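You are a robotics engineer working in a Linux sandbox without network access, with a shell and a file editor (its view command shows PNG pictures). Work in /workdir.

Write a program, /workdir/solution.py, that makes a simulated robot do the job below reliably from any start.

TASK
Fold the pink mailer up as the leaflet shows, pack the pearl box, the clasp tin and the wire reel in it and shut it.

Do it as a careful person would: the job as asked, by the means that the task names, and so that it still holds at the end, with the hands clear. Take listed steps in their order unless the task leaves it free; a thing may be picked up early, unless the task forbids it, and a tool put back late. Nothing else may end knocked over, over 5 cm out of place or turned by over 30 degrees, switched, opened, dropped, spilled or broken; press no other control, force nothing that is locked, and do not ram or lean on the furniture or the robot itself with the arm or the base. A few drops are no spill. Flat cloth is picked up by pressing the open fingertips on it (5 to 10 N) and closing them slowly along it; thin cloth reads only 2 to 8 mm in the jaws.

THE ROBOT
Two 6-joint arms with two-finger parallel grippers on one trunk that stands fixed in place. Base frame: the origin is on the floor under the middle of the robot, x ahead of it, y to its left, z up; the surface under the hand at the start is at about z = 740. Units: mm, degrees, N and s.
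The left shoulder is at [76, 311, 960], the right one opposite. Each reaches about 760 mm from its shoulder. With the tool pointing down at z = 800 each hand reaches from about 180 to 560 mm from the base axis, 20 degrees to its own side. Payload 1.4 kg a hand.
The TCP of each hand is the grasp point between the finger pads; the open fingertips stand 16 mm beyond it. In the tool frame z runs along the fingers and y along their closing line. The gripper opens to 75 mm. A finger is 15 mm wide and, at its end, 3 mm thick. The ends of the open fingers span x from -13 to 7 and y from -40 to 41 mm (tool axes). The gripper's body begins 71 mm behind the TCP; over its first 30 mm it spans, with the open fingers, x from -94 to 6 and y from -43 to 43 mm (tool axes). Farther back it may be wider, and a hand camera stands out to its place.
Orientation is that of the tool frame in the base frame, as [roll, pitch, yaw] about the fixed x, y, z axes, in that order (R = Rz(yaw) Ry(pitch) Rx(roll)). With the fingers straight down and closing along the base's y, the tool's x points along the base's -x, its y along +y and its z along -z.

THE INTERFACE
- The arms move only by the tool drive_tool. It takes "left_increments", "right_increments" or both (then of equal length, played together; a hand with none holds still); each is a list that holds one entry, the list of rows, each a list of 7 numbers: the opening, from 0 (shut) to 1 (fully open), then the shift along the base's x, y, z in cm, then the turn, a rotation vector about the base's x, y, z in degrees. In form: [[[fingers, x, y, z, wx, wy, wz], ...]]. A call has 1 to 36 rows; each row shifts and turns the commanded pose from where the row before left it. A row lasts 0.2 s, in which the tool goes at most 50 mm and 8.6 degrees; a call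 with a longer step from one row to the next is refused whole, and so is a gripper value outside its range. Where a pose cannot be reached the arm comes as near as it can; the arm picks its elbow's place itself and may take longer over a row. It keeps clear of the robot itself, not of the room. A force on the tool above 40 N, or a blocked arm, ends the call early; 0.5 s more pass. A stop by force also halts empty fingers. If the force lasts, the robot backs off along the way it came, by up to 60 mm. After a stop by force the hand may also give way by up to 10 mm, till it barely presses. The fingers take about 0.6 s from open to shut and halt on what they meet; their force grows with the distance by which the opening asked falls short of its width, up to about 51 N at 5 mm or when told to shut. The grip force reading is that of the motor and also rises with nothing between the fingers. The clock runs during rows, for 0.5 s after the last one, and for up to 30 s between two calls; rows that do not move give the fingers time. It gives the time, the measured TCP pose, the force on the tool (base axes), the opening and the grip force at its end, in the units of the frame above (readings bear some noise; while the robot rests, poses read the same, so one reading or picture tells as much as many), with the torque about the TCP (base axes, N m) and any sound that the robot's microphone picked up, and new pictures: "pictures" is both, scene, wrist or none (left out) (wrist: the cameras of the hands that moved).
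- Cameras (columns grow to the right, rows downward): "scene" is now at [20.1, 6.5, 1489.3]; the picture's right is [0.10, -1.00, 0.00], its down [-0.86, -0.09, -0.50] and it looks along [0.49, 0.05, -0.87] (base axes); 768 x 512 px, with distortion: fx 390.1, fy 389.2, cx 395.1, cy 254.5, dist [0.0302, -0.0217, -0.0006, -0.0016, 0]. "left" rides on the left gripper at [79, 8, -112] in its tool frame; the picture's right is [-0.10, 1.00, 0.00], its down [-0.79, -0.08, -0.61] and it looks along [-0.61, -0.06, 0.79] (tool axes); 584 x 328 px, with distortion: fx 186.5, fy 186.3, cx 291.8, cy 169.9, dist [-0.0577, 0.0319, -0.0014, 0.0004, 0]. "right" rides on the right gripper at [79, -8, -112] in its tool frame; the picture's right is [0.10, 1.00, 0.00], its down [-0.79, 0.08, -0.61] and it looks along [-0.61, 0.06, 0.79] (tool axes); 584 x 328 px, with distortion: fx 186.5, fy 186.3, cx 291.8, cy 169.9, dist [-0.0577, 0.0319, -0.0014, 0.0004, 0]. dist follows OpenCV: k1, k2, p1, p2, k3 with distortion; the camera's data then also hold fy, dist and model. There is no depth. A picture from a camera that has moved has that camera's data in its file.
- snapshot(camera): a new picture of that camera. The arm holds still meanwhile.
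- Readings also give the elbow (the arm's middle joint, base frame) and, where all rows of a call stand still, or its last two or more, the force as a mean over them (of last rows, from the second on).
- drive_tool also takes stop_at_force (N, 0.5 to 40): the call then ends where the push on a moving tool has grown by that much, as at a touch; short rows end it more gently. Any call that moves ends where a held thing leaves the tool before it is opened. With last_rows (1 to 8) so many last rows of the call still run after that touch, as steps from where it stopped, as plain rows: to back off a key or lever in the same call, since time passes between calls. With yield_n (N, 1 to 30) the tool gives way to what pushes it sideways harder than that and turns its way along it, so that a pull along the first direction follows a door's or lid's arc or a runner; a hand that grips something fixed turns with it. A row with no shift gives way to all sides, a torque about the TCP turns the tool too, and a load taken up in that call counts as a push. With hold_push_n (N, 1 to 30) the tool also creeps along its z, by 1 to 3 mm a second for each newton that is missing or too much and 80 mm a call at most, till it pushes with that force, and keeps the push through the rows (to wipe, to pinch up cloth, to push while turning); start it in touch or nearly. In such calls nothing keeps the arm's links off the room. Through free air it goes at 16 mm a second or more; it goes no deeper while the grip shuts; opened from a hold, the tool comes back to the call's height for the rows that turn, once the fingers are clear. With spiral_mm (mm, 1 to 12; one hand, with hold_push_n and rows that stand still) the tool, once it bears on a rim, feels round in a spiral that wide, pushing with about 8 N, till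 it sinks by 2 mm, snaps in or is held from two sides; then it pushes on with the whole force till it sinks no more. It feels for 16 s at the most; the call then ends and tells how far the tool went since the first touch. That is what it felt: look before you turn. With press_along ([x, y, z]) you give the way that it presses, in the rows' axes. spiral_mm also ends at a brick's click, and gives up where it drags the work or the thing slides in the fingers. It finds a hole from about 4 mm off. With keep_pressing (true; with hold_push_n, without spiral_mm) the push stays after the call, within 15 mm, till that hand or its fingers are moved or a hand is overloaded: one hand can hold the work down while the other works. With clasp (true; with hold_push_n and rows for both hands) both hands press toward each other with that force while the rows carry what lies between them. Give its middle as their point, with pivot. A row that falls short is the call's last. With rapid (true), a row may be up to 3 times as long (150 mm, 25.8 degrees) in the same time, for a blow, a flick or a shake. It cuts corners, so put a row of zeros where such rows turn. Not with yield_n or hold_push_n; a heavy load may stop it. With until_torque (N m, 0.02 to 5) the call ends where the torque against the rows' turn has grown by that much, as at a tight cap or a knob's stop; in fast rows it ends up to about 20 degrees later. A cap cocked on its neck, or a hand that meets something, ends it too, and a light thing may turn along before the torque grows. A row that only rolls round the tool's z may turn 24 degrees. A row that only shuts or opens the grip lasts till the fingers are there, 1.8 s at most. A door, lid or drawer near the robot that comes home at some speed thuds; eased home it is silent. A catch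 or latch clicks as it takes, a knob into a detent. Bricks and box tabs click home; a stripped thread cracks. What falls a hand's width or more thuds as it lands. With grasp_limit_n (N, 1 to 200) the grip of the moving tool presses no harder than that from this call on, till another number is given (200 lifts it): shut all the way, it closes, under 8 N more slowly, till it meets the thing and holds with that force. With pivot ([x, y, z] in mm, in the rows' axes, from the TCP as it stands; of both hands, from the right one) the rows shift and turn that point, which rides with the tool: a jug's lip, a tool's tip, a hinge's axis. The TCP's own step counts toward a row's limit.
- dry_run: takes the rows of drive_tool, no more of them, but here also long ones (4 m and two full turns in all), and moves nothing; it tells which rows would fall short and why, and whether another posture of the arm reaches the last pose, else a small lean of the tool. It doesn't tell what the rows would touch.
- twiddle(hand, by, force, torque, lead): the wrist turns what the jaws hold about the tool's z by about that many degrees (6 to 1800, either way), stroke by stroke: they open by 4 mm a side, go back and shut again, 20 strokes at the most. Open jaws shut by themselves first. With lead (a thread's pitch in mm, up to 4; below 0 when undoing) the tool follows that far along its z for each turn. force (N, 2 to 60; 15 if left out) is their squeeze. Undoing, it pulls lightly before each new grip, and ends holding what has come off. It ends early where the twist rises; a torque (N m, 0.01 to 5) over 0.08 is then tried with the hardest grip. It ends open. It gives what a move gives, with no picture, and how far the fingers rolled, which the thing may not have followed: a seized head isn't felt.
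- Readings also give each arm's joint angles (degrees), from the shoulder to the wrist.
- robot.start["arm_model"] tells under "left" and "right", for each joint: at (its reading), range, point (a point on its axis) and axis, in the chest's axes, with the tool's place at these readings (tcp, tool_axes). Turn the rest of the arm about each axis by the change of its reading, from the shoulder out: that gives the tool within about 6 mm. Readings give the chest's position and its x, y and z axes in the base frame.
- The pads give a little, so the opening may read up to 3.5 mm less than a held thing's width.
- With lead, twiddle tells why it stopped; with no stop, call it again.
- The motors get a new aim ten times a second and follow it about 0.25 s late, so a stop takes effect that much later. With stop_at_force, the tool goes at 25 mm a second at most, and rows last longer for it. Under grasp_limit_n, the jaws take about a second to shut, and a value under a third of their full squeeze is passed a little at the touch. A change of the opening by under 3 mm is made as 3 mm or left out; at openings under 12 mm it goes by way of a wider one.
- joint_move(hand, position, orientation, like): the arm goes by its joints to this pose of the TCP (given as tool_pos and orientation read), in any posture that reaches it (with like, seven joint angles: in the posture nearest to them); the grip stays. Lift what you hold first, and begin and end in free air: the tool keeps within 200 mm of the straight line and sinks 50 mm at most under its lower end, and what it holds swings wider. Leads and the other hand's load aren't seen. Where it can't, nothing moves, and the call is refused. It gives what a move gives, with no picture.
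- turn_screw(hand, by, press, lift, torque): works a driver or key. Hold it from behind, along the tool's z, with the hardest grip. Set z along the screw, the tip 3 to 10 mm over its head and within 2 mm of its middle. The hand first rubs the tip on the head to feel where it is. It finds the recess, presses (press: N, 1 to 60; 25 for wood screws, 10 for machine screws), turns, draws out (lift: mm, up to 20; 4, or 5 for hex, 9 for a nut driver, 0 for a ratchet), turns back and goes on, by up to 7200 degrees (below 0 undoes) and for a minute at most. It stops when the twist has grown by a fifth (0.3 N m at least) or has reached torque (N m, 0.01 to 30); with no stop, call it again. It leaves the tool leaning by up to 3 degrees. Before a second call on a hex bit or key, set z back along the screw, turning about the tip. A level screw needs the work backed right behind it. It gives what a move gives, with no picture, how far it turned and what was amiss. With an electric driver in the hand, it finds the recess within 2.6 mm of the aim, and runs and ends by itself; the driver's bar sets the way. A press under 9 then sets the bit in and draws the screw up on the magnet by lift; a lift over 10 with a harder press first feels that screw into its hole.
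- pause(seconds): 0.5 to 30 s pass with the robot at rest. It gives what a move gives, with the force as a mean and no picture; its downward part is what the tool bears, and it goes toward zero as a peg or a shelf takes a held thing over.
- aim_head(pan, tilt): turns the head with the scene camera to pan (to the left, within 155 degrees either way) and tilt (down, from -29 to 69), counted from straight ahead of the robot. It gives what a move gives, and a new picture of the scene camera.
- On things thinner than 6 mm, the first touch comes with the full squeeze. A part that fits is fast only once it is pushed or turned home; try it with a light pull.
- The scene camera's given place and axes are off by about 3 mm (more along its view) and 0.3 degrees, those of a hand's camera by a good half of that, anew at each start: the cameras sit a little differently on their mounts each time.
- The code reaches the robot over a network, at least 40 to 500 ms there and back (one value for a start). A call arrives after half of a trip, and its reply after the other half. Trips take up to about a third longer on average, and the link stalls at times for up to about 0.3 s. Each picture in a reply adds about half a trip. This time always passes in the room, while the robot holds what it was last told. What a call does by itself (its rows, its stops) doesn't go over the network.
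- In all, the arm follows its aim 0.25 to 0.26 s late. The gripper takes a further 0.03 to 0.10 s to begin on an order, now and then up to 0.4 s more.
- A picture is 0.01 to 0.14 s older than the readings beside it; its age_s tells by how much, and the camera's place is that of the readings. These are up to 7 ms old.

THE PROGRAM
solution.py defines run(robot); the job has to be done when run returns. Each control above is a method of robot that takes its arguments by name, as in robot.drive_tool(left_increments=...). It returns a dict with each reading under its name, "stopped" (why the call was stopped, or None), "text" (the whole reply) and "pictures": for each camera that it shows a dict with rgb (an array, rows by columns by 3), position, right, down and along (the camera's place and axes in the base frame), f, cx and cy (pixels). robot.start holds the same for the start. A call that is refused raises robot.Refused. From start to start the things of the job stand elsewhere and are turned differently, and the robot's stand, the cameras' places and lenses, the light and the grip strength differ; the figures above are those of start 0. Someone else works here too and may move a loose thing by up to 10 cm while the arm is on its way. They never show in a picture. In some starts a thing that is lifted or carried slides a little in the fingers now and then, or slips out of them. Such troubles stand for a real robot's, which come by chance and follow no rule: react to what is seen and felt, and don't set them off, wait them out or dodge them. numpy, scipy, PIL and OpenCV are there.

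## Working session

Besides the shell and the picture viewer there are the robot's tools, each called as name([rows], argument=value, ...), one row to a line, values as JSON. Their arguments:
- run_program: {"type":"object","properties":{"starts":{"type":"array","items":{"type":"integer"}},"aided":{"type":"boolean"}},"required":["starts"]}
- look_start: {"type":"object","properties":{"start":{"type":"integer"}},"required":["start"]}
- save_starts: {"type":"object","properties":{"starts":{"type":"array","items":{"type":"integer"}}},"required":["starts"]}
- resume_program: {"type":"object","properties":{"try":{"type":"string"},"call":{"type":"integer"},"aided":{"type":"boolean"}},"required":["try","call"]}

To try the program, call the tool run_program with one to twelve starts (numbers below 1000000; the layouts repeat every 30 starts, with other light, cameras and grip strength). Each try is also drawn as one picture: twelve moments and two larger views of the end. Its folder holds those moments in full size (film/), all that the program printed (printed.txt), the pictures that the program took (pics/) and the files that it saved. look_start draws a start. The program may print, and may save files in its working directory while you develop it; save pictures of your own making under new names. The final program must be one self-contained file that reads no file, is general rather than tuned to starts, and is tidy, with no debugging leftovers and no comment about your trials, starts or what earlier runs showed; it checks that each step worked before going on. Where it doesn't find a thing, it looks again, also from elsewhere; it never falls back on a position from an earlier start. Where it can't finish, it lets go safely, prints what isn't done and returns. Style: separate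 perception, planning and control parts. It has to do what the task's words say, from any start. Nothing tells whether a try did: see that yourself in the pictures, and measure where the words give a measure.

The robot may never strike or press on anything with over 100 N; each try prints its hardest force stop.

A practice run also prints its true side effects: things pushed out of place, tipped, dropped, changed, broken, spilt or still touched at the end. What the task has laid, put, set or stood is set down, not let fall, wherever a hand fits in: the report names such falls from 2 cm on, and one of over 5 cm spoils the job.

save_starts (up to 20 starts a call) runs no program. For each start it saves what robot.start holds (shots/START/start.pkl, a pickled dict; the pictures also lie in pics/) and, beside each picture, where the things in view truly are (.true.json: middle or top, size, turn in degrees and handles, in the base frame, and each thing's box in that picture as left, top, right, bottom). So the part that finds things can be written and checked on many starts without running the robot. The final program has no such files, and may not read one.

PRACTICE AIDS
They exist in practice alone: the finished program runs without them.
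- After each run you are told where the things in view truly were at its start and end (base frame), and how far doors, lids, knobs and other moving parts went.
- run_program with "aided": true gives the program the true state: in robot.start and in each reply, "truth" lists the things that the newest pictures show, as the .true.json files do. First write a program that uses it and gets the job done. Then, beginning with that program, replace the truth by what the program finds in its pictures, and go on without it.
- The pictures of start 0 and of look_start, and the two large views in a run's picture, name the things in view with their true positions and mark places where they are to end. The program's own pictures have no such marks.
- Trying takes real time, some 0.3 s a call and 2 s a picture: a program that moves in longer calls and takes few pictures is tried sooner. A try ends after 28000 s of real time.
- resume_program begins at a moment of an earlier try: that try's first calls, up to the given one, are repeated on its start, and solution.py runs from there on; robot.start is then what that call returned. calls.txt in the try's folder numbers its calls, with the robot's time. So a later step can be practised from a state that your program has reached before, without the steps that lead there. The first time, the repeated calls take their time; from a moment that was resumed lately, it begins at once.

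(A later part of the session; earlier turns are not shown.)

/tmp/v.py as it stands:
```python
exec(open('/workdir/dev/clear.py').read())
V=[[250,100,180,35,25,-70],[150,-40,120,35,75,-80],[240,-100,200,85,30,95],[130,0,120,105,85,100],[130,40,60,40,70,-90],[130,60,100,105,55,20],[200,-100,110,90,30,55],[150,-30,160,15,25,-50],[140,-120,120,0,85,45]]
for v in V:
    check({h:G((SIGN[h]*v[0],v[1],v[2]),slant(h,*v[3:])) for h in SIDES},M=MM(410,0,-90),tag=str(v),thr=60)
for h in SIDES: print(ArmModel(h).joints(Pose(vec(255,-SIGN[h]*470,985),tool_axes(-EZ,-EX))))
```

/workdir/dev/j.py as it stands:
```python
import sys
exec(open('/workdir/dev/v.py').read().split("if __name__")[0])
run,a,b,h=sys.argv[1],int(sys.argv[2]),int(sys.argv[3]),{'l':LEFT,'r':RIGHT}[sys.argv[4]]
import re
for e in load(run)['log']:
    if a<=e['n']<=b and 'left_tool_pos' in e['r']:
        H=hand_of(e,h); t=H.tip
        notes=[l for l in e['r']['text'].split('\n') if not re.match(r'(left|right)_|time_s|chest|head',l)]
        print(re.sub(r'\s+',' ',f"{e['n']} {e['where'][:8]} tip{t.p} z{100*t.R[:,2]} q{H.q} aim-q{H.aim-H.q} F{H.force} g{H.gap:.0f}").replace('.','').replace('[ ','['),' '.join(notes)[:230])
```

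```bash
cd /workdir; python3 dev/tk.py 150 2>&1 | tail -9; cat dev/fp.py; python3 dev/fp.py 143 150; sed -n '/^class Pinch/,/^# ---- Hold/p' src/e_planning.py | head -90
```

```text
150_start68 lean 47 BW 93/91 lid 42/44 tuck 64/62 | 1,8 -1,7 -2,3 -3,0 -4,1 -4,1 -3,-1 5,3 4,2 3,3 1,4 | dx 4 lid 53 tuck 113
150_start69 lean 43 BW 93/91 lid 38/41 tuck 65/62 | -1,4 -2,5 -0,1 -0,2 -1,3 -1,2 4,6 3,5 3,5 7,4 | dx 1 lid 48 tuck 118
150_start70 lean 44 BW 92/91 lid 39/41 tuck 64/62 | -0,2 -2,5 -1,-0 -0,0 3,0 3,1 2,1 2,3 2,2 1,2 3,4 | dx 1 lid 44 tuck 123
150_start71 lean 47 BW 93/91 lid 42/45 tuck 65/61 | 0,6 -2,4 -3,-1 -5,-1 -3,-2 -3,-2 -2,-2 3,3 3,3 3,3 4,3 | dx 2 lid 53 tuck 117
150_start72 lean 46 BW 93/91 lid 41/44 tuck 66/62 | -1,2 -2,2 -3,-4 -3,-7 -3,-5 -3,-6 -3,-5 3,4 2,4 2,4 8,4 | dx 1 lid 54 tuck 120
150_start73 lean 44 BW 93/91 lid 39/41 tuck 63/62 | -2,5 -3,3 -0,1 0,-0 0,1 1,4 4,6 0,3 4,6 1,4 8,3 | dx 0 lid 46 tuck 120
150_start74 lean 46 BW 94/91 lid 41/45 tuck 67/60 | 0,7 -1,5 -3,0 -3,-1 -6,-1 -5,-1 -3,-2 7,3 6,3 4,3 1,5 | dx 4 lid 54 tuck 113
150_start75 lean 44 BW 94/91 lid 39/43 tuck 69/62 | -3,1 -4,1 -3,-2 -4,-4 -3,-4 -3,-4 -3,-3 1,3 1,3 2,3 8,2 | dx 3 lid 54 tuck 114
exec(open('/workdir/dev/v.py').read().split("if __name__")[0])
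for d in sorted(glob.glob('/workdir/runs/1[3-9]*/log.pkl')):
    name=d.split('/')[-2]
    if not int(sys.argv[1])<=int(name[:3])<=int(sys.argv[2]): continue
    L=pickle.load(open(d,'rb')); S=L['states']
    if 3 not in S or 4 not in S: continue
    o=''
    for e in L['log']:
        if not S[3][0]<e['n']<=S[4][0]: continue
        if e['where'] in('seat_pinch','pinch_up') and 'right_tool_pos' in e['r'] and e['call']=='drive_tool':
            F=thaw(e['frame']); H=hand_of(e,RIGHT); t=F.inverse()@H.tip; g=thaw(e['goal'][RIGHT]).seen_from(F.inverse())
            if abs(t.p[0]-40)<45 and t.p[2]<40 and np.linalg.norm(g.force)>10:
                inner=max([t.apply(vec(0,s*H.gap/2,0)) for s in(-1,1)],key=lambda p:p[1]); outer=min([t.apply(vec(0,s*H.gap/2,0)) for s in(-1,1)],key=lambda p:p[1])
                o+=f" {e['n']}:g{H.gap:.0f} i({inner[0]:.0f},{inner[1]:.0f},{inner[2]:.0f}) oz{outer[2]:.0f}"+('!' if e['r']['stopped'] else '')
        for l in L['looks']:
            if l['n']==e['n'] and l['expected'] and list(l['expected'])==['front wall']: o+=f" => {e['ang']['front wall']:.0f}\n   "
    print(name,f"x{thaw(L['log'][S[3][0]]['frame']).p[0]:.0f}",o.rstrip())
143_start60 x401  87:g74 i(42,-49,6) oz-0 88:g68 i(42,-49,5) oz-0 89:g59 i(41,-52,8) oz46 => 20
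143_start61 x367  83:g75 i(40,-49,6) oz2 84:g63 i(41,-56,4) oz2 90:g74 i(40,-44,7) oz3 91:g61 i(42,-55,5) oz2 97:g75 i(41,-40,7) oz2 98:g68 i(42,-45,4) oz2 99:g48 i(40,-44,6) oz37 => 16
    109:g75 i(41,-48,6) oz2 110:g65 i(43,-51,4) oz2 111:g57 i(42,-54,7) oz44 => 30
143_start62 x394  83:g75 i(39,-47,7) oz3 84:g59 i(40,-59,5) oz2 91:g75 i(43,-47,6) oz2 92:g64 i(44,-52,5) oz2 99:g75 i(42,-42,6) oz2 100:g66 i(44,-47,4) oz2 101:g50 i(42,-48,7) oz39 => 13
    121:g75 i(42,-48,7) oz2 122:g63 i(43,-55,4) oz2 123:g58 i(42,-57,8) oz45 => 28
143_start63 x381  93:g74 i(41,-52,5) oz3 94:g65 i(43,-54,4) oz2 95:g59 i(44,-56,6) oz46 => 20
143_start64 x398  90:g75 i(44,-48,6) oz-1 91:g68 i(43,-47,5) oz-2 92:g59 i(41,-54,9) oz46 => 21
143_start65 x395  66:g74 i(38,-53,3) oz-1 67:g68 i(40,-51,3) oz-1 68:g59 i(43,-52,4) oz41 => 18
143_start66 x413  97:g74 i(40,-52,4) oz-2 98:g66 i(41,-51,4) oz-2 99:g59 i(42,-55,7) oz44 => 20
143_start67 x404  92:g75 i(40,-51,4) oz-2 93:g67 i(41,-51,4) oz-3 94:g59 i(41,-53,7) oz43 => 19
150_start68 x394  94:g74 i(40,-53,4) oz2 95:g66 i(42,-54,3) oz1 96:g49 i(43,-55,4) oz36 => 11
    105:g75 i(39,-50,4) oz1 106:g68 i(41,-51,3) oz1 107:g57 i(38,-49,6) oz43 => 26
150_start69 x393  106:g74 i(38,-49,7) oz3 107:g68 i(39,-51,6) oz3 108:g47 i(39,-52,8) oz38 => 9
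    118:g74 i(39,-49,7) oz4 119:g68 i(41,-49,5) oz3 120:g61 i(41,-64,12) oz34! => 10
    132:g73 i(38,-50,7) oz3 133:g62 i(39,-55,5) oz3 140:g74 i(39,-47,6) oz3 141:g66 i(41,-49,6) oz3 142:g58 i(38,-43,8) oz44 => 25
150_start70 x395  96:g74 i(40,-53,5) oz2 97:g65 i(41,-53,4) oz2 98:g48 i(42,-54,6) oz36 => 2
    107:g75 i(41,-52,4) oz2 108:g69 i(39,-49,8) oz5! => 2
    123:g74 i(39,-51,4) oz1 124:g68 i(41,-51,4) oz1 125:g58 i(24,-20,6) oz38 => 14
    136:g75 i(38,-51,5) oz2 137:g65 i(39,-52,4) oz1 138:g58 i(40,-55,6) oz44 => 29
150_start71 x377  82:g75 i(40,-48,7) oz2 83:g60 i(42,-58,5) oz2 87:g75 i(40,-44,6) oz2 88:g69 i(41,-47,4) oz2 89:g48 i(40,-47,7) oz37 => 2
    100:g75 i(41,-49,8) oz2 101:g57 i(43,-62,5) oz2 102:g55 i(40,-48,9) oz44 => 19
150_start72 x396  78:g75 i(43,-50,4) oz-2 79:g65 i(39,-50,8) oz1! => 1
    94:g74 i(41,-48,3) oz-2 95:g68 i(36,-47,7) oz1! => 1
    109:g75 i(41,-49,4) oz-2 110:g68 i(41,-49,4) oz-3 111:g59 i(39,-52,7) oz43 => 21
150_start73 x397  68:g75 i(39,-50,6) oz3 69:g68 i(41,-50,5) oz2 70:g48 i(40,-51,6) oz37 => 13
    81:g75 i(38,-49,6) oz2 82:g67 i(40,-51,5) oz2 83:g58 i(28,-32,7) oz41 => 24
150_start74 x415  90:g74 i(38,-50,4) oz-1 91:g68 i(39,-48,3) oz-2 92:g59 i(39,-52,5) oz42 => 20
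150_start75 x420  85:g74 i(39,-49,5) oz-0 86:g68 i(39,-49,4) oz-0 87:g58 i(36,-47,7) oz43 => 19
class Pinch:
    """One fingertip bears on the card behind a crease, and the other swings the flap's edge up."""

    PRESS, PULL, SQUEEZE, BEHIND, SWING = 20.0, 5.0, 11, 7.0, (8, 16, 25, 34, 44)

    def __init__(self, side, name, spot, azimuth, elevation):
        self.side, self.name, self.panel = side, name, PANELS[name]
        self.span = self.panel.length + self.BEHIND
        self.gap = min(FULL_GAP, self.span + 8)
        middle = vec(*spot, 0) + self.panel.outward * (self.gap / 2 - self.BEHIND)
        self.upright = Goal(Pose(middle, slant(side, azimuth, elevation)), self.gap)
        self.inner = EY * np.sign(self.upright.pose.R[:, 1] @ -self.panel.outward)
        self.force = bearing_down(self.upright.pose.R, self.PRESS, 0.15)

    def start(self, inward=0.0):
        """The open jaws on the table, tilted so that the outer fingertip is sure to touch it."""
        pose = self.upright.pose.shifted(-inward * self.panel.outward)
        return Goal(pose.turned(-4 * self.panel.axis, pose.p), self.gap)

    def landed(self, start):
        return replace(start, force=self.force - 0.6 * self.PULL * self.panel.outward,
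                       contact=0.33 * self.inner * self.gap)

    def swung(self, landed, angle, width, load=1.0, share=1.0):
        """The jaws turned about the inner fingertip, from the pose in which they have landed."""
        R, finger = turn(self.panel.axis * angle) @ landed.R, self.inner * width / 2
        pose = Pose(landed.apply(self.inner * self.gap / 2) - R @ finger, R)
        return Goal(pose, self.panel.length - 14, load * (self.force - self.PULL * self.panel.outward), share * finger)

    def release(self, landed, width, gap):
        eased = self.swung(landed, 0.7 * self.SWING[-1], width, 0.25)
        free = eased.opened(gap)
        return [eased, free, free.shifted(z=3), free.backed(30).shifted(z=8),
                self.upright.opened(gap).shifted(z=75)]


FRONT_PINCH = Pinch(RIGHT, "front wall", (40, -56.5), 90, 65)
WING_PINCH = Pinch(RIGHT, "right lid wing", (87, 190), 0, 50)
HEM_PINCHES = [Pinch(side, side + " inner wall", (168.1 * SIGN[side], 0), 0, 68) for side in SIDES]


# ---- Holding the base down ----------------------------------------------------------
```

```bash
cd /workdir && cp -r src src_v150 && cat src/a_geom.py src/d_perception.py
```

```text
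"""Folds a roll-end mailer from its flat blank, packs three things in it and shuts it.

Parts: geometry and models, perception, planning, control, and the job itself.
Units are mm, degrees and N. The mailer's own frame has X to the right of someone
who faces its front wall, Y towards the lid and Z up from the table.
"""
import re
from contextlib import suppress
from dataclasses import dataclass, field, replace
from itertools import product

import cv2
import numpy as np
from scipy.ndimage import map_coordinates
from scipy.optimize import least_squares
from scipy.spatial.transform import Rotation

TABLE_Z = 740.0
LEFT, RIGHT = "left", "right"
SIDES = (LEFT, RIGHT)
SIGN = {LEFT: -1, RIGHT: 1}
OTHER = {LEFT: RIGHT, RIGHT: LEFT}
EX, EY, EZ = np.eye(3)


class Failure(Exception):
    """A step of the job cannot be finished."""


class Setback(Exception):
    """A move was cut short, or the work is not where it was; the step may be tried again."""


# ======================================================================================
# Geometry
# ======================================================================================

def vec(*values):
    return np.array(values, float)


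def unit(v):
    v = np.asarray(v, float)
    return v / np.linalg.norm(v)


def sin(degrees):
    return np.sin(np.radians(degrees))


def cos(degrees):
    return np.cos(np.radians(degrees))


def wrap(degrees, period=360.0):
    return (degrees + period / 2) % period - period / 2


def turn(rotation_vector):
    """Rotation matrix of a rotation vector in degrees."""
    return cv2.Rodrigues(np.radians(np.asarray(rotation_vector, float)))[0]


def turn_vector(matrix):
    return Rotation.from_matrix(matrix).as_rotvec(degrees=True)


def tool_axes(along, camera_side):
    """Tool orientation with the fingers pointing along a direction and the camera to one side."""
    z = unit(along)
    x = unit(np.asarray(camera_side, float) - z * (z @ camera_side))
    return np.column_stack([x, np.cross(z, x), z])


@dataclass
class Pose:
    p: np.ndarray
    R: np.ndarray = field(default_factory=lambda: np.eye(3))

    def __matmul__(self, other):
        return Pose(self.p + self.R @ other.p, self.R @ other.R)

    def inverse(self):
        return Pose(-self.R.T @ self.p, self.R.T)

    def apply(self, points):
        return np.asarray(points, float) @ self.R.T + self.p

    def shifted(self, offset):
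        return Pose(self.p + offset, self.R)

    def turned(self, rotation_vector, about):
        R = turn(rotation_vector)
        return Pose(about + R @ (self.p - about), R @ self.R)

    def towards(self, other, share):
        return Pose(self.p + share * (other.p - self.p),
                    turn(share * turn_vector(other.R @ self.R.T)) @ self.R)


def on_table(x, y, yaw):
    return Pose(vec(x, y, TABLE_Z), turn(EZ * yaw))


def yaw_of(pose):
    return np.degrees(np.arctan2(pose.R[1, 0], pose.R[0, 0]))


def apart(a, b):
    """How far two poses on the table differ, with a degree counting as 2.5 mm."""
    return np.hypot(np.linalg.norm(a.p - b.p), 2.5 * wrap(yaw_of(a) - yaw_of(b)))


# ======================================================================================
# Perception
# ======================================================================================

class Picture:
    """An undistorted picture as maps of colour, with its camera and the pixels that are clear."""

    def __init__(self, shot):
        self.lens = np.array([[shot["f"], 0, shot["cx"]], [0, shot["fy"], shot["cy"]], [0, 0, 1]])
        axes = Rotation.from_matrix(np.column_stack([shot["right"], shot["down"], shot["along"]]))
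        self.camera = Pose(vec(*shot["position"]), axes.as_matrix())
        rgb = np.asarray(shot["rgb"], np.float32)
        size = [-(-n // 16) * 16 for n in rgb.shape[1::-1]]
        maps = cv2.initUndistortRectifyMap(self.lens, vec(*shot["dist"]), None, self.lens, size, cv2.CV_32FC1)
        inside = cv2.remap(np.ones(rgb.shape[:2], np.uint8), *maps, cv2.INTER_NEAREST)
        self.clear = cv2.erode(inside, np.ones((5, 5), np.uint8))
        rgb = cv2.GaussianBlur(cv2.remap(rgb, *maps, cv2.INTER_LINEAR), (0, 0), 0.6)
        red, green, blue = np.log(rgb + 8).transpose(2, 0, 1)
        self.light, self.warmth = (red + green + blue) / 3, red - blue
        magenta = red + blue - 2 * green
        card = cv2.erode((abs(magenta - 0.4) < 0.17).astype(np.uint8), np.ones((5, 5), np.uint8)) > 0
        level = np.median(magenta[card]) if card.sum() > 300 else 0.38
        self.pink = np.clip((magenta - level + 0.26) / 0.2, 0, 1) * (self.warmth > -0.3)

    def project(self, points, camera=None):
        """Pixels of points; those behind the camera land far outside the picture."""
        local = (camera or self.camera).inverse().apply(points)
        return local[..., :2] / np.maximum(local[..., 2:], 4) * self.lens.diagonal()[:2] + self.lens[:2, 2]

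    def at_height(self, pixel, z):
        ray = self.camera.R @ np.linalg.solve(self.lens, vec(*pixel, 1))
        return self.camera.p + ray * (z - self.camera.p[2]) / ray[2]

    def sample(self, values, points):
        return map_coordinates(values, np.moveaxis(self.project(points), -1, 0)[::-1], order=1)

    def hide(self, bodies):
        """Marks the pixels that convex bodies may cover."""
        for points in bodies:
            if self.camera.inverse().apply(points)[:, 2].max() > 15:
                cv2.fillConvexPoly(self.clear, cv2.convexHull(self.project(points).astype(np.int32)), 0)


class View:
    """A window of a picture in which a drawing of a model is compared with a map of what is seen."""

    def __init__(self, picture, seen, around, margin, coarseness=1):
        pixels, limit = picture.project(around), np.array(seen.shape[::-1])
        self.low = np.clip((pixels.min(0) - margin) // 16 * 16, 0, limit - 16).astype(int)
        high = np.clip((pixels.max(0) + margin) // 16 * 16 + 16, self.low + 16, limit).astype(int)
        window = np.s_[self.low[1]:high[1], self.low[0]:high[0]]
        self.picture, self.coarseness, self.levels = picture, coarseness, {}
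        self.seen, self.clear = seen[window].astype(np.float32), picture.clear[window].astype(np.float32)

    def misfit(self, layers, grain):
        """Drawing less picture, at `grain` pixels a cell. A layer is polygons and their value."""
        grain *= self.coarseness
        size = (self.seen.shape[1] // grain, self.seen.shape[0] // grain)
        if grain not in self.levels:
            self.levels[grain] = [cv2.resize(a, size, interpolation=cv2.INTER_AREA)
                                  for a in (self.seen * self.clear, self.clear)]
        seen, clear = self.levels[grain]
        canvas = np.zeros((size[1] * 4, size[0] * 4), np.uint8)
        for polygons, value in layers:
            corners = ((polygons - self.low + 0.5) * 4 / grain - 0.5) * 16
            cv2.fillPoly(canvas, corners.round().astype(np.int32), 255 * value, cv2.LINE_8, 4)
        drawn = cv2.resize(canvas, size, interpolation=cv2.INTER_AREA) * np.float32(1 / 255)
        return cv2.GaussianBlur(drawn * clear - seen, (0, 0), 1.0).ravel()


def fit(misfit, spread, step, grains):
    """Robust Gauss-Newton from coarse to fine: the best offsets and what the pictures tell of them.

    `step` is the change of each offset that moves the drawing by about a pixel.
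    """
    offsets, prior = np.zeros(len(spread)), np.diag(1 / vec(*spread) ** 2)
    for grain in grains:
        steps = 0.7 * grain * vec(*step)
        for _ in range(7):
            error = misfit(offsets, grain)
            slopes = np.array([misfit(offsets + d, grain) - misfit(offsets - d, grain)
                               for d in np.diag(steps)]) / (2 * steps[:, None])
            weighted = slopes * (3 / (1 + (error / 0.35) ** 2))
            information = weighted @ slopes.T
            change = np.linalg.solve(information + prior, -weighted @ error - prior @ offsets)
            offsets = offsets + np.clip(1.2 * change, -3 * steps, 3 * steps)
            if (abs(change) < 0.15 * steps).all():
                break
    return offsets, information


class MailerDrawing:
    """Draws the mailer as a camera sees it: pink faces, and cut edges that are not pink."""

    ORIGIN = vec(-240, -130)

    def __init__(self):
        self.chart = np.full((430, 480), -1, np.int32)
        for index, panel in enumerate(PANELS.values()):
            cv2.fillPoly(self.chart, [(panel.outline[:, :2] - self.ORIGIN).round().astype(np.int32)], index)
        self.outlines, owners, cuts = [], [], []
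        for index, (name, panel) in enumerate(PANELS.items()):
            corners = panel.outline
            points = np.vstack([np.linspace(a, b, int(np.linalg.norm(b - a) / 14) + 1, endpoint=False)
                                for a, b in zip(corners, np.roll(corners, -1, 0))])
            self.outlines.append(np.array([points + EZ * CARD / 2, points - EZ * CARD / 2]))
            joined = [p for n, p in PANELS.items() if p.parent and name in (n, p.parent)]
            for a, b in zip(points, np.roll(points, -1, 0)):
                if not any(abs((vec(a, b) - p.crease) @ p.outward).max() < 0.1 for p in joined):
                    owners.append(index)
                    cuts.append([a + EZ * CARD / 2, b + EZ * CARD / 2, b - EZ * CARD / 2, a - EZ * CARD / 2])
        self.owners, self.cuts = np.array(owners), np.array(cuts)

    def layers(self, mailer, picture, camera=None):
        poses = [mailer.frame @ pose for pose in mailer.placements().values()]
        camera = camera or picture.camera
        faces = [(face[None], 1) for pose, outline in zip(poses, self.outlines)
                 for face in picture.project(pose.apply(outline), camera)]
        origins, axes = np.array([pose.p for pose in poses]), np.array([pose.R for pose in poses])
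        cuts = self.cuts @ axes[self.owners].transpose(0, 2, 1) + origins[self.owners, None]
        outward = np.cross(cuts[:, 1] - cuts[:, 0], cuts[:, 0] - cuts[:, 3])
        outward /= np.linalg.norm(outward, axis=1, keepdims=True)
        middles = cuts.mean(1) + outward
        facing = ((camera.p - middles) * outward).sum(1) > 0
        cuts, middles = cuts[facing], middles[facing]
        starts, eye = (middles - origins[:, None]) @ axes, (camera.p - origins[:, None]) @ axes
        share = starts[..., 2] / (starts[..., 2] - eye[..., 2] + 1e-9)
        hits = starts[..., :2] + share[..., None] * (eye - starts)[..., :2] - self.ORIGIN
        hits = np.clip(hits, 0, (479, 429)).round().astype(int)
        struck = self.chart[hits[..., 1], hits[..., 0]] == np.arange(len(poses))[:, None]
        hidden = (struck & (share > 0) & (share < 1)).any(0)
        return faces + [(picture.project(cuts[~hidden], camera), 0)]


DRAWING = MailerDrawing()


def mailer_view(picture, mailer, margin=40, coarseness=1):
    return View(picture, picture.pink, mailer.corners(), margin, coarseness)


def mailer_misfit(views, mailer, grain):
    return np.concatenate([view.misfit(DRAWING.layers(mailer, view.picture), grain) for view in views])


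def mailer_cost(views, mailer, grain=2):
    return np.log1p((mailer_misfit(views, mailer, grain) / 0.35) ** 2).sum()


def fit_mailer(views, mailer, creases=(), grains=(4, 2, 1)):
    """The mailer moved on the table, and folded at the given creases, to match the pictures."""
    def changed(x):
        moved = Mailer(mailer.frame.turned(EZ * x[2], mailer.frame.p).shifted(vec(x[0], x[1], 0)), mailer.angles)
        return moved.folded({name: mailer.angles[name] + by for name, by in zip(creases, x[3:])})

    levers = [max(PANELS[name].length, {"back wall": 150, "lid": 130}.get(name, 50)) for name in creases]
    offsets, _ = fit(lambda x, grain: mailer_misfit(views, changed(x), grain),
                     [40, 40, 15] + [10] * len(creases), [2, 2, 0.8] + [150 / r for r in levers], grains)
    return changed(offsets)


def search_mailer(picture, mailer, yaws):
    """Looks for the mailer, folded as given, all over the picture and at all these headings."""
    card = cv2.morphologyEx((picture.pink > 0.5) * picture.clear, cv2.MORPH_OPEN, np.ones((3, 3), np.uint8))
    count, _, stats, middles = cv2.connectedComponentsWithStats(card)
    if count < 2 or stats[1:, cv2.CC_STAT_AREA].max() < 1500:
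        return None
    corners = mailer.placed(Pose(np.zeros(3))).corners()
    middle = (corners.min(0) + corners.max(0)) / 2
    spot = picture.at_height(middles[1 + stats[1:, cv2.CC_STAT_AREA].argmax()], TABLE_Z + middle[2])
    views = [View(picture, picture.pink, spot[None], 180)]
    guesses = [mailer.placed(on_table(*(spot - turn(EZ * yaw) @ middle)[:2], yaw)) for yaw in yaws]
    guesses = [fit_mailer(views, guess, grains=(8, 4)) for guess in guesses]
    return fit_mailer(views, min(guesses, key=lambda guess: mailer_cost(views, guess)), grains=(2, 1))


def mismatch(view, mailer):
    """Share of the mailer's area in the picture that the model fails to explain."""
    wrong = abs(view.misfit(DRAWING.layers(mailer, view.picture), 2)) > 0.6
    return 4 * wrong.sum() / max((view.seen * view.clear).sum(), 500)


def locate_mailer(picture, guesses, creases=()):
    """The guess that fits the picture best, sought farther afield if none fits well where it is."""
    views = [View(picture, picture.pink, np.vstack([guess.corners() for guess in guesses]), 100)]
    best = min((fit_mailer(views, guess, creases, (4, 2)) for guess in guesses), key=lambda m: mailer_cost(views, m))
    if mismatch(views[0], best) > 0.25:
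        elsewhere = search_mailer(picture, best, yaw_of(guesses[0].frame) + np.arange(-60, 61, 30))
        if elsewhere and mailer_cost(views, elsewhere) < 0.8 * mailer_cost(views, best):
            return elsewhere
    return best


def measure_creases(views, located, guesses, creases):
    """The located mailer with these creases at the angles that the pictures show."""
    def cost(name, angle):
        doubt = min(30, *(((angle - guess.angles[name]) / 12) ** 2 for guess in guesses))
        return mailer_cost(views, mailer.folded({name: angle})) + doubt

    mailer = min([located] + [guess.placed(located.frame) for guess in guesses], key=lambda m: mailer_cost(views, m))
    for name in creases * (2 if len(creases) > 1 else 1):
        angles = np.r_[mailer.angles[name], (-44 if "ear" in name else -16):125:7]
        mailer = mailer.folded({name: min(angles, key=lambda angle: cost(name, angle))})
    return fit_mailer(views, mailer, creases, (2, 1))


def has_moved(picture, mailer):
    views = [mailer_view(picture, mailer)]
    seen = fit_mailer(views, mailer, grains=(8, 4, 2))
    return (apart(seen.frame, mailer.frame) > 8
            and mailer_cost(views, seen) < 0.8 * mailer_cost(views, mailer) - 30)


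@dataclass
class Table:
    """The free depth of the table: from its front edge to the foot of the leaflet."""
    edge: float
    leaflet: float

    def holds(self, point, margin=0.0):
        return self.edge + margin < point[0] < self.leaflet - margin and abs(point[1]) < 600 - margin


def table_grid(xs, ys):
    return np.stack(np.meshgrid(xs, ys, [TABLE_Z], indexing="ij"), -1)[:, :, 0]


def wood_colour(picture):
    """Warmth and lightness of the table top."""
    grid = table_grid(np.arange(360, 680, 8.0), np.arange(-560, 560, 8.0))
    warmth, light, pink, clear = (picture.sample(values, grid) for values in
                                  (picture.warmth, picture.light, picture.pink, picture.clear))
    bare = (clear > 0) & (pink < 0.2) & (warmth > 0.25)
    return (np.median(warmth[bare]), np.median(light[bare])) if bare.sum() > 30 else (0.65, 4.3)


def find_table(picture):
    """The front edge shows as a step in colour, unless the trunk hides it; the leaflet, as a white stretch."""
    wood, _ = wood_colour(picture)
    xs, ys = np.arange(180, 960, 2.0), np.arange(-540, 541, 4.0)
    warmth, pink, clear = (picture.sample(values, table_grid(xs, ys))
                           for values in (picture.warmth, picture.pink, picture.clear))
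    known = (clear > 0) & (pink < 0.2)
    rise = np.clip(warmth[4:] - warmth[:-4] - 0.1, 0, 0.3) * known[4:] * known[:-4]
    sharpness = rise.sum(1)[xs[4:] < 450]
    edge = xs[2 + sharpness.argmax()] if sharpness.max() > 9 else xs[5]
    paper = ((warmth < wood - 0.3) & known).sum(1) * 4
    behind = (paper > 250) & (xs > edge + 380)
    return Table(edge, xs[behind.argmax()] if behind.any() else xs[-1])


def foreign_blobs(picture, wood):
    """Patches that are colder in colour than the table; for some, much colder, since glare pales the wood."""
    for colder in (0.2, 0.35, 0.5):
        foreign = np.clip((wood - colder - picture.warmth) / 0.28, 0, 1) * (1 - picture.pink)
        foreign = cv2.GaussianBlur(foreign, (0, 0), 0.7)
        solid = cv2.morphologyEx((foreign > 0.5) * picture.clear, cv2.MORPH_OPEN, np.ones((5, 5), np.uint8))
        count, labels, _, middles = cv2.connectedComponentsWithStats(solid)
        for label in range(1, count):
            yield foreign, labels == label, picture.at_height(middles[label], TABLE_Z + ITEM_HEIGHT / 2)


def find_items(picture, items, table):
    """Poses of those items that the picture shows whole, told apart by colour and size."""
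    wood, wood_light = wood_colour(picture)
    best = {}
    for foreign, blob, spot in foreign_blobs(picture, wood):
        if not table.holds(spot, 5) or picture.camera.inverse().apply(spot)[2] < 0:
            continue
        blue = np.percentile(picture.warmth[blob], 30) < wood - 1.1
        dark = np.percentile(picture.light[blob], 30) < wood_light - 0.1
        name = "clasp tin" if blue else "wire reel" if dark else "pearl box"
        for item in (i for i in items if i.name == name):
            pose, error = fit_item(picture, foreign, item, spot, blob.sum())
            if error < best.get(name, (None, 0.3))[1]:
                best[name] = pose, error
    return {name: pose for name, (pose, _) in best.items()}


def fit_item(picture, foreign, item, spot, area):
    """Lays the item's outline over a blob: its pose, and the share of its area that does not match."""
    def outline(x):
        pose = on_table(spot[0] + x[0], spot[1] + x[1], x[2])
        return cv2.convexHull(picture.project(item.corners(pose)).astype(np.float32))[:, 0]

    def misfit(x, grain):
        return view.misfit([(outline(x)[None], 1)], grain)

    expected = cv2.contourArea(outline(np.zeros(3)))
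    if not 0.55 < area / expected < 1.7:
        return None, np.inf
    view = View(picture, foreign, item.corners(on_table(*spot[:2], 0)), 0.3 * np.sqrt(expected))
    yaw = 0 if item.round else min(range(0, 180, 15), key=lambda a: (misfit(vec(0, 0, a), 1) ** 2).sum())
    scale = np.linalg.norm(spot - picture.camera.p) / picture.lens[0, 0]
    offsets, _ = fit(lambda x, grain: misfit(x + EZ * yaw, grain), (15, 15, 15), (scale, scale, 2 * scale), (2, 1))
    best = offsets + EZ * yaw
    near = np.zeros(view.seen.shape, np.uint8)
    cv2.fillConvexPoly(near, (1.25 * outline(best) - 0.25 * outline(best).mean(0) - view.low).astype(np.int32), 1)
    wrong = (abs(misfit(best, 1)) > 0.5) | (view.clear.ravel() == 0)
    return on_table(spot[0] + best[0], spot[1] + best[1], best[2]), (wrong * near.ravel()).sum() / expected
```

```bash
cd /workdir && cat src/d2_calibration.py; sed -n 170,192p src/e_planning.py; sed -n '/^# ---- Back and front walls/,/^def lid_lean/p' src/e_planning.py; awk 'length>120{c++} length>110{d++} END{print c,d}' /tmp/final.py; python3 -m pyflakes /tmp/final.py 2>&1 | head
```

```text
@dataclass
class Sighting:
    """A camera's pose against the flat blank, as one picture shows it."""
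    side: str        # None for the scene camera
    q: np.ndarray
    mount: Pose
    picture: Picture
    placing: int     # which of the blank's places it shows
    pose: Pose = None
    weight: np.ndarray = None


def nudged(pose, offsets):
    return pose @ Pose(offsets[:3], turn(offsets[3:]))


class Calibration:
    """Finds the errors of both arms and of the scene camera from pictures of the flat blank."""

    SCENE_SPREAD = vec(3, 3, 5, 0.3, 0.3, 0.3)
    SCATTER = vec(0.9, 0.9, 0.9, 0.3, 0.3, 0.3)    # of a hand camera about its arm's model

    def __init__(self, models):
        self.models, self.scene_errors = models, np.zeros(6)
        self.placings, self.sightings = [], []

    def camera(self, sighting, errors=None):
        if sighting.side is None:
            return nudged(sighting.mount, self.scene_errors if errors is None else errors[None])
        return self.models[sighting.side].camera(sighting.q, sighting.mount, errors and errors[sighting.side])

    def measure(self, sighting, spread, grains):
        """Moves the camera till the blank, drawn where it is believed to lie, matches the picture."""
        blank, picture = Mailer(self.placings[sighting.placing]), sighting.picture
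        camera = picture.camera = self.camera(sighting)
        view = mailer_view(picture, blank, 16 + 8 * grains[0])
        reach = np.linalg.norm(blank.corners() - camera.p, axis=1).mean() / picture.lens[0, 0]
        step = vec(0.7 * reach, 0.7 * reach, 1.5 * reach, *vec(45, 45, 110) / picture.lens[0, 0])
        offsets, information = fit(
            lambda x, grain: view.misfit(DRAWING.layers(blank, picture, nudged(camera, x)), grain),
            spread, step, grains)
        picture.camera = nudged(camera, offsets)
        sighting.pose = blank.frame.inverse() @ picture.camera
        doubt = np.linalg.inv(information * (0.5 if sighting.side else 0.2) + np.eye(6) * 1e-4)
        doubt += np.diag(self.SCATTER ** 2) * bool(sighting.side)
        sighting.weight = np.linalg.inv(np.linalg.cholesky(doubt)) * (mismatch(view, blank) < 0.2)

    def adjust(self):
        """Solves for the errors and the blank's places that explain all sightings together."""
        def unpack(x):
            errors = {LEFT: x[:16], RIGHT: x[16:32], None: x[32:38]}
            return errors, [on_table(*place) for place in x[38:].reshape(-1, 3)]

        def residuals(x):
            errors, placings = unpack(x)
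            misses = []
            for s in self.sightings:
                miss = (placings[s.placing] @ s.pose).inverse() @ self.camera(s, errors)
                misses.append(s.weight @ np.r_[miss.p, turn_vector(miss.R)])
            misses = np.array(misses)
            misses /= (1 + (misses ** 2).sum(1, keepdims=True) / 15) ** 0.35
            return np.r_[misses.ravel(), x[:38] / spread]

        spread = np.r_[ArmModel.ERROR_SPREAD, ArmModel.ERROR_SPREAD, self.SCENE_SPREAD]
        start = np.r_[self.models[LEFT].errors, self.models[RIGHT].errors, self.scene_errors,
                      np.ravel([(*frame.p[:2], yaw_of(frame)) for frame in self.placings])]
        result = least_squares(residuals, start, x_scale="jac", ftol=1e-4, max_nfev=12)
        errors, self.placings = unpack(result.x)
        self.scene_errors = errors[None]
        for side in SIDES:
            self.models[side].errors = errors[side]

    def learn(self, sightings):
        """Takes in new sightings, first roughly and then finely."""
        known = bool(self.sightings)
        self.sightings += sightings
        for rough in (not known, False):
            for s in sightings:
                spread = [12] * 3 + [4] * 3 if rough else [4] * 3 + [1.2] * 3
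                self.measure(s, spread if s.side else 2 * self.SCENE_SPREAD,
                             (16, 8, 4, 2) if rough and s.side else (4, 2, 1))
            self.adjust()




def plan_slide(models, mailer, target, table):
    """In the robot's frame: poses of two fingertips that drag the blank as far as they can, or None."""
    poses = mailer.placements()
    spots = [spot for name, spot in OUTER_SPOTS + OTHER_SPOTS * int(mailer.angles["back wall"] < 10)
             if poses[name].apply(spot)[2] < 3 * CARD]
    elevations = (88, 80, 72, 64) if mailer.angles["back wall"] < 65 else (56, 62, 50)
    for share in (1, 0.8, 0.65, 0.5, 0.4, 0.3, 0.2):
        frames = slide_frames(mailer, target, table, share)
        pairs = [(min(left_elevation, right_elevation) + 0.1 * min(np.linalg.norm(left[0].p - right[0].p), 300),
                  {LEFT: left, RIGHT: right})
                 for (left_elevation, left), (right_elevation, right)
                 in product(*(list(slide_tracks(models[side], spots, frames, table, elevations))
                              for side in SIDES))
                 if min(a.p[1] - b.p[1] for a, b in zip(left, right)) > 170]
        if pairs:
            return max(pairs, key=lambda pair: pair[0])[1]
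    return None


def dragging(poses, press=5.0, friction=0.7):
    """Goals that come down on the first pose and pull the card through the others."""
    ways = np.gradient([pose.p for pose in poses], axis=0)
# ---- Back and front walls -----------------------------------------------------------

def lifting(wall, wing=None, gap=0.0, rest=None):
    """The right jaws on the lid's wing, which they bend back flat as they raise the back wall.

    They push through the lid's crease, so that only the wall's crease is bent.
    """
    wing = np.interp(wall, (0, 50, 102), (33, 12, -15)) if wing is None else wing
    poses = Mailer(None).folded({"back wall": wall, "right lid wing": wing}).placements()
    jaws = poses["right lid wing"] @ Pose(vec(121, 188, 0),
                                          tool_axes(-vec(cos(20), sin(20), 0), vec(sin(20), -cos(20), 0)))
    moment = 0 if rest is None else crease_moment("back wall", wall + 8, rest) + 25 * cos(wall)
    return Goal(jaws, gap, poses["lid"].R[:, 2] * moment / WALL,
                jaws.inverse().apply(poses["lid"].apply(vec(50, HALF_DEPTH + WALL, 0))))


def behind_back_wall(angle, rest):
    """The fingertip on the outer face of the back wall, turned so as to meet it end on at last."""
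    def at(*values):
        return np.interp(angle, (40, 62, 90, 105, 120, 135, 150), values)

    axes = slant(RIGHT, at(82, 92, 110, 119, 126, 134, 141), at(21, 21, 23, 28, 36, 46, 55), 90)
    wall = panel_pose("back wall", {"back wall": angle})
    moment = (crease_moment("back wall", angle, rest, 0.55) + 25 * cos(angle) * (angle > rest)
              + 18 * max(0, angle - 140))
    return Goal(Pose(wall.apply(vec(70, HALF_DEPTH + 55, -4)), axes), 0, wall.R[:, 2] * moment / 55)


def back_wall_under(tip):
    """The angle of the back wall, if a fingertip at this pose touches its outer face."""
    _, y, z = tip.p - vec(0, HALF_DEPTH, CARD / 2)
    return np.degrees(np.arctan2(z, y) + np.arctan2(4, np.hypot(y, z)))


def way_behind_back_wall(angle):
    """From the side, through the notch between the ear and the lid's wing."""
    wall, goal = panel_pose("back wall", {"back wall": angle}), behind_back_wall(min(angle, 72), angle)
    return [Goal(Pose(wall.apply(vec(outward, HALF_DEPTH + radius, -behind)), goal.pose.R))
            for outward, radius, behind in ((185, 80, 12), (125, 70, 21), (70, 55, 17))]


def on_front_edge(angle, rest):
    """The finger's flank under the edge of the front wall, which clings to it as it goes up."""
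    wall = panel_pose("front wall", {"front wall": angle})
    edge = wall.apply(vec(-32, -HALF_DEPTH - WALL, -1.5))
    force = (np.interp(angle, (35, 60), (1.5, 0)) * EY
             + wall.R[:, 2] * crease_moment("front wall", angle, rest) / WALL)
    return Goal(Pose(edge + vec(0, 1, -min(14, edge[2] - 7.5)), slant(RIGHT, 52, 47, -62)), 0,
                force - 0.25 * force[1] * EX)


def under_front_wall(angle, rest):
    """The fingertip on the outer face of the front wall, turned so as to meet it end on."""
    def at(*values):
        return np.interp(angle, (45, 75, 100, 150), values)

    wall = panel_pose("front wall", {"front wall": angle})
    point = wall.apply(vec(-33, -HALF_DEPTH - at(44, 48, 50, 50), -at(13, 6, 3, 3)))
    axes = slant(RIGHT, at(45, 32, 28, 28), at(38, 29, 26, 38), at(0, 10, 20, 35))
    force = wall.R[:, 2] * (crease_moment("front wall", angle, rest) + 25 * max(0, angle - 137)) / 50
    return Goal(Pose(point, axes), 0, force - 0.25 * force[1] * EX)


def behind_ear(side, end, wall, angle, rest=0.0):
    name, stages = f"{side} {end} ear", (0, 45, 90, 120, 152)
    first, last = {BACK: (vec(84, 36, 60), vec(12, 42, 10)), FRONT: (vec(35, 42, -15), vec(88, 46, 5))}[end]
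    ear = panel_pose(name, {end + " wall": wall, name: angle})
    height = np.interp(angle, stages, (10, 15, 24, 17, 10))
    force = ear.R[:, 2] * crease_moment(name, angle, rest) / 43
    force[2] += 0 if rest else np.interp(angle, stages, (0, 0.4, 0, -1.2, -1.8))
    return Goal(Pose(ear.apply(vec(SIGN[side] * 138, END_SIGN[end] * (HALF_DEPTH + height), -5)),
                     slant(side, *first + (last - first) * np.clip(angle / 152, 0, 1))), 0, force)


def way_behind_ear(side, end, wall, angle):
    start = behind_ear(side, end, wall, min(angle - 20, -30)).shifted(y=0.75 * END_SIGN[end] * max(0, -angle - 24))
    return [start.shifted(SIGN[side] * 50, 0, 60), start.shifted(SIGN[side] * 25, 0, 8), start]


def righting(side, end, angle):
    """A fingertip on the front wall, or a finger's flank round the corner of the back wall."""
    outward, angles, past = {BACK: (96, (62, 21, 90), 11), FRONT: (70, (35, 48, -10), 0)}[end]
    wall, axes = panel_pose(end + " wall", {end + " wall": angle}), slant(side, *angles)
    point = wall.apply(vec(SIGN[side] * outward, END_SIGN[end] * (HALF_DEPTH + 47), -5.5))
    return Goal(Pose(point + past * axes[:, 2], axes), 0, wall.R[:, 2] * 0.8 * (angle > 85))


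def before_wing(side, angle):
    """A fingertip on the inner face of a wing of the standing lid."""
    wing = panel_pose(side + " lid wing", {"back wall": 87, side + " lid wing": angle})
    return Goal(Pose(wing.apply(vec(SIGN[side] * 127, 181.5, 5)), slant(side, 35, 40)))


# ---- Side walls ---------------------------------------------------------------------

# Outer wall's angle, angle of the two creases beyond it, the inner fingertip's distance from
# the last crease, gap, elevation, lean towards the lid, and the force outward and upward.
ROLL_STAGES = np.array([
    (8, 24, 45, 0, 30, 0, 0, 0.4), (30, 37, 43, 0, 28, 0, -0.5, 0.2), (50, 44, 38, 0, 24, 4, -0.8, 0),
    (53, 46, 36, 15, 23, 5, -0.8, 0), (55, 48, 36, 30, 22, 6, -0.8, 0), (58, 51, 36, 45, 21, 7, -0.9, 0),
    (60, 54, 37, 58, 20, 8, -1, -0.3), (70, 75, 39, 58, 32, 18, -1.2, -1), (78, 100, 42, 54, 60, 30, -1.2, -1.5),
    (85, 125, 44, 48, 81, 30, -1.5, -2), (88, 138, 46, 42, 86, 30, -1.8, -2.3), (89, 150, 48, 35, 89, 30, -2, -2.5),
    (90, 155, 51, 33, 90, 30, -2, -3.5)])


def rolling(side, outer, bend, distance, gap, elevation, lean, outward, upward):
    """The jaws astride a side wall as it is rolled over its ears."""
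    s, top = SIGN[side], max(0, bend - 18 * max(0, 1 - bend / 70)) / 2
    inner = panel_pose(side + " inner wall",
                       {side + " outer wall": outer, side + " wall top": top, side + " inner wall": bend - top})
    axes = turn(EX * lean) @ slant(side, np.interp(elevation, (30, 70), (78, 90)), elevation, 90)
    across = axes[:, 1] * np.sign(axes[:, 1] @ vec(-s * sin(elevation), 0, cos(elevation)))
    point = inner.apply(vec(s * (168.1 + distance), -8, -CARD / 2))
    return Goal(Pose(point - across * gap / 2, axes), gap, vec(s * outward, 0, upward))


def rolled(side, gap):
    return rolling(side, 90, 180, 48, 10, 90, 30, 0, 0).opened(gap)


def plan_roll(side, outer, bend):
    """The way to a side wall that stands at these angles, and the goals that roll it up from there.

    A wall that has been bent before is raised first, so that its inner half passes over the ears.
    """
    if outer + bend < 110:
        way = [reach(side, outward, -8, z, 78, 30, 90) for outward, z in ((255, 70), (245, 8))]
        return way, [reach(side, 217, -8, 8, 78, 30, 90)] + [rolling(side, *stage) for stage in ROLL_STAGES]

    def astride(outer, bend, wider=0.0):
        totals = ROLL_STAGES[:, :2].sum(1)
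        distance, gap, *slope, _, upward = (np.interp(max(152, outer + bend), totals, c) for c in ROLL_STAGES.T[2:])
        return rolling(side, outer, bend, distance, gap + wider, *slope, 0, upward * (bend > loose))

    loose = min(bend - 25, 130)
    entry = astride(outer, loose, 8)
    return [entry.backed(65), entry], [astride(88, angle) for angle in np.linspace(loose, 155, 6)]


def on_wall_top(side, down=0.0):
    return reach(side, 92, -5, 68, 78, 30, 90).pushing(-down * EZ)


def locked_side(side):
    return {f"{side} {name}": angle for name, angle in
            (("back ear", 90), ("front ear", 90), ("outer wall", 90), ("wall top", 81), ("inner wall", 98))}


# ---- The lid ------------------------------------------------------------------------

TRAY = {"back wall": 88, "front wall": 88, **locked_side(LEFT), **locked_side(RIGHT)}
WING_IN = 92.0


def lid_lean(mailer):
7 50
python3.13: No module named pyflakes
```

```bash
cd /workdir && cat dev/items.py; python3 dev/items.py 150_start71 512 535 l | cut -c1-200; python3 dev/items.py 143_start60 10 24 l | cut -c1-200; grep -h "check_grip" runs/1[2-5]*/verbose.txt /dev/null | wc -l; grep "check_grip" runs/1[2-5]*/verbose.txt
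```

```text
exec(open('/workdir/dev/v.py').read().split("if __name__")[0])
a=sys.argv; L=load(a[1])['log']; prev=None
for e in L:
    if not int(a[2])<=e['n']<=int(a[3]): continue
    o=f"{e['n']} {e['where'][:9]} {e['call'][:4]} {' '.join(e['r']['pictures'])}"
    if 'left_tool_pos' in e['r']:
        for h in SIDES:
            if h[0] in a[4]: H=hand_of(e,h); o+=f" {h[0]}{H.tip.p} e{H.tip.p-thaw(e['goal'][h]).pose.p} g{H.gap:.0f}"
    if e['r']['pictures']:
        o+=' true '+' '.join(f"{x['name'][:5]}{[round(v) for v in x['centre']]}{x['yaw']:.0f}" for x in things(e['r']) if 'pink' not in x['name'] and 'centre' in x)
    I=' '.join(f"{i.name[:5]}{i.pose.p[:2]}{yaw_of(i.pose):.0f}" for i in thaw(e['items']) if i.pose)
    if I!=prev: print('   believed',I); prev=I
    import re; print(re.sub(r'\s+',' ',o).replace('[ ','[').replace('.','').replace('-0','0'))
   believed pearl[402. 436.]23 clasp[304. 436.]-3 wire [ 383. -440.]7
512 finish driv l[399 67 859] e[2 -1 6] g0
513 finish driv l[389 200 931] e[-1 0 1] g0
514 attempt snap scene true pearl[403, 438, 748]22 clasp[303, 438, 748]172 wire [381, -441, 748]-125
515 attempt snap left true pearl[403, 438, 748]22 clasp[303, 438, 748]172 wire [381, -441, 748]-125
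516 attempt snap right true pearl[403, 438, 748]22 clasp[303, 438, 748]172 wire [381, -441, 748]-125
517 pick driv l[406 435 816] e[1 -1 2] g68
518 pick snap left true pearl[403, 438, 748]22 clasp[303, 438, 748]172 wire [381, -441, 748]-125
   believed pearl[401. 440.]23 clasp[304. 436.]-3 wire [ 383. -440.]7
519 pick driv l[405 439 768] e[2 -2 2] g68
520 pick driv l[402 442 745] e[-1 1 1] g68
521 pick driv l[403 444 745] e[0 3 1] g0
522 pick driv l[404 442 792] e[1 1 3] g0
523 break_off driv l[405 442 844] e[1 0 2] g0
524 find driv l[257 470 989] e[2 0 4] g0
525 find snap scene true pearl[443, 478, 748]22 clasp[303, 438, 748]172 wire [381, -441, 748]-125
   believed pearl[442. 476.]23 clasp[304. 436.]-3 wire [ 383. -440.]7
526 pack driv l[392 199 934] e[2 -1 4] g0
527 pack snap scene true pearl[443, 478, 748]22 clasp[303, 438, 748]172 wire [381, -441, 748]-125
528 pick driv l[445 476 817] e[1 -1 3] g68
529 pick snap left true pearl[443, 478, 748]22 clasp[303, 438, 748]172 wire [381, -441, 748]-125
   believed pearl[442. 483.]23 clasp[304. 436.]-3 wire [ 383. -440.]7
530 pick driv l[446 483 770] e[1 -1 4] g68
531 pick driv l[445 485 746] e[0 1 2] g68
532 pick driv l[446 486 746] e[1 2 2] g45
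533 pick driv l[444 483 790] e[-1 0 2] g45
534 put_in driv l[414 250 808] e[0 0 2] g45
535 confirm snap scene true pearl[407, 252, 813]-4 clasp[303, 438, 748]172 wire [381, -441, 748]-125
   believed 
10 calibrate snap scene true pearl[451, 373, 748]-125 clasp[552, 259, 748]-92 wire [483, -372, 748]-82
11 find snap scene true pearl[451, 373, 748]-125 clasp[552, 259, 748]-92 wire [483, -372, 748]-82
   believed pearl[444. 375.]55 clasp[548. 263.]-9 wire [ 483. -368.]-1
12 pick driv l[445 377 815] e[0 0 1] g68
13 pick snap left true pearl[451, 373, 748]-125 clasp[552, 259, 748]-92 wire [483, -372, 748]-82
   believed pearl[444. 380.]55 clasp[548. 263.]-9 wire [ 483. -368.]-1
14 pick driv l[445 380 766] e[0 -1 0] g68
15 pick driv l[446 382 744] e[1 1 1] g68
16 pick driv l[445 383 744] e[0 2 1] g0
17 pick driv l[446 382 789] e[0 1 1] g0
18 break_off driv l[445 383 839] e[0 0 0] g0
19 find driv l[257 471 986] e[2 1 1] g0
20 find snap scene true pearl[514, 349, 748]-125 clasp[552, 259, 748]-92 wire [483, -372, 748]-82
   believed pearl[508. 352.]56 clasp[548. 263.]-9 wire [ 483. -368.]-1
21 pick driv l[509 354 814] e[0 1 1] g68
22 pick snap left true pearl[514, 349, 748]-125 clasp[552, 259, 748]-92 wire [483, -372, 748]-82
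   believed pearl[509. 356.]55 clasp[548. 263.]-9 wire [ 483. -368.]-1
23 pick driv l[510 357 766] e[0 0 1] g68
24 pick driv l[510 357 744] e[0 0 1] g68
9
runs/120_start46/verbose.txt: setback 599 check_grip ('the item is not in the jaws',)
runs/127_start11/verbose.txt: setback 43 check_grip ('the item is not in the jaws',)
runs/131_start10/verbose.txt: setback 543 check_grip ('the item is not in the jaws',)
runs/131_start7/verbose.txt: setback 17 check_grip ('the item is not in the jaws',)
runs/134_start24/verbose.txt: setback 531 check_grip ('the item is not in the jaws',)
runs/134_start27/verbose.txt: setback 19 check_grip ('the item is not in the jaws',)
runs/134_start29/verbose.txt: setback 17 check_grip ('the item is not in the jaws',)
runs/143_start60/verbose.txt: setback 17 check_grip ('the item is not in the jaws',)
runs/150_start71/verbose.txt: setback 522 check_grip ('the item is not in the jaws',)
```

```bash
cd /workdir && python3 dev/j.py 150_start71 468 478 l | cut -c1-420; python3 dev/v.py 150_start71 468 480 l | cut -c1-200
```

```text
468 roll_sid tip[426 80 759] z[50 -2 -87] q[36 32 115 4 105 30] aim-q[0 1 0 4 -0 -1] F[-1 -0 -2] g32 
469 snap_tab tip[427 95 759] z[51 0 -86] q[34 31 117 3 106 29] aim-q[-0 0 0 2 1 -2] F[-2 1 -1] g8 left joints allow a turn about the tool's z of: [150.0, -90.0]
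470 snap_tab tip[427 95 759] z[51 0 -86] q[34 31 117 3 106 29] aim-q[-0 0 0 3 1 -2] F[-1 2 -1] g9 left joints allow a turn about the tool's z of: [150.0, -90.0]
471 snap_tab tip[429 94 751] z[50 -1 -86] q[34 33 118 1 105 29] aim-q[-1 4 2 5 2 -1] F[3 4 -14] g9 left joints allow a turn about the tool's z of: [150.0, -90.0] heard: click, click
472 snap_tab tip[428 95 752] z[50 -0 -87] q[34 32 117 2 106 29] aim-q[0 -1 0 3 1 -2] F[-4 3 4] g9 left joints allow a turn about the tool's z of: [150.0, -90.0]
473 snap_tab tip[428 94 752] z[50 -1 -87] q[34 32 117 2 106 29] aim-q[0 -1 0 4 1 -2] F[-0 0 0] g30 left hand out of reach, approached as far as the arm can: row 1 (row 1: the arm can't take that pose from this posture; short by 0.0 mm and 3.0 degrees) left joints allow a turn about the tool's z of: [150.0, -90.0]
474 attempt tip[417 106 748] z[49 -1 -87] q[34 31 121 -0 105 28] aim-q[1 2 -4 2 0 1] F[-1 1 1] g44 left joints allow a turn about the tool's z of: [150.0, -90.0]
475 attempt tip[380 105 847] z[49 -1 -87] q[37 11 120 20 106 31] aim-q[1 2 -3 1 1 1] F[-1 1 1] g44 left joints allow a turn about the tool's z of: [160.0, -80.0]
476 attempt tip[381 210 931] z[18 -68 -71] q[-1 2 115 47 47 -72] aim-q[2 1 -1 -2 0 3] F[-3 0 -0] g44 left joints allow a turn about the tool's z of: [40.0, -200.0]
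477 attempt tip[389 199 931] z[18 -69 -70] q[1 3 114 45 47 -69] aim-q[0 1 -0 -0 1 0] F[1 -0 0] g44 left joints allow a turn about the tool's z of: [40.0, -200.0]
478 attempt tip[390 200 932] z[18 -69 -70] q[1 3 114 45 47 -69] aim-q[0 0 -0 -0 1 1] F[3 1 2] g44 right joints allow a turn about the tool's z of: [90.0, -150.0]
468 roll_side l[-81 -9 19] e[4 -1 -1] F[1 -1 -2] g32
469 snap_tabs l[-96 -7 19] e[-1 1 3] F[-1 -2 -1] g8
470 snap_tabs l[-96 -7 19] e[-1 1 3] F[-2 -1 -1] g9
471 snap_tabs l[-95 -6 11] e[0 2 -6] F[-4 3 -14] g9
472 snap_tabs l[-96 -7 12] e[-1 1 -4] F[-3 -5 4] g9
473 snap_tabs l[-95 -7 12] e[0 1 -5] F[0 0 0] g30
474 attempt l[-106 -18 8] e[-10 -10 -4] F[-1 -1 1] g44
475 attempt l[-105 -55 107] e[-9 -10 0] F[-1 -1 1] g44
476 attempt l[-210 -56 191] e[-10 -9 1] F[0 -3 0] g44
477 attempt l[-200 -47 191] e[1 -1 1] F[0 1 0] g44
478 attempt l[-200 -47 192] e[0 0 2] F[-1 3 2] g44
479 attempt l[-199 -47 192] e[1 0 2] F[0 2 1] g44
480 attempt l[-199 -47 192] e[1 0 2] F[0 1 0] g44
```

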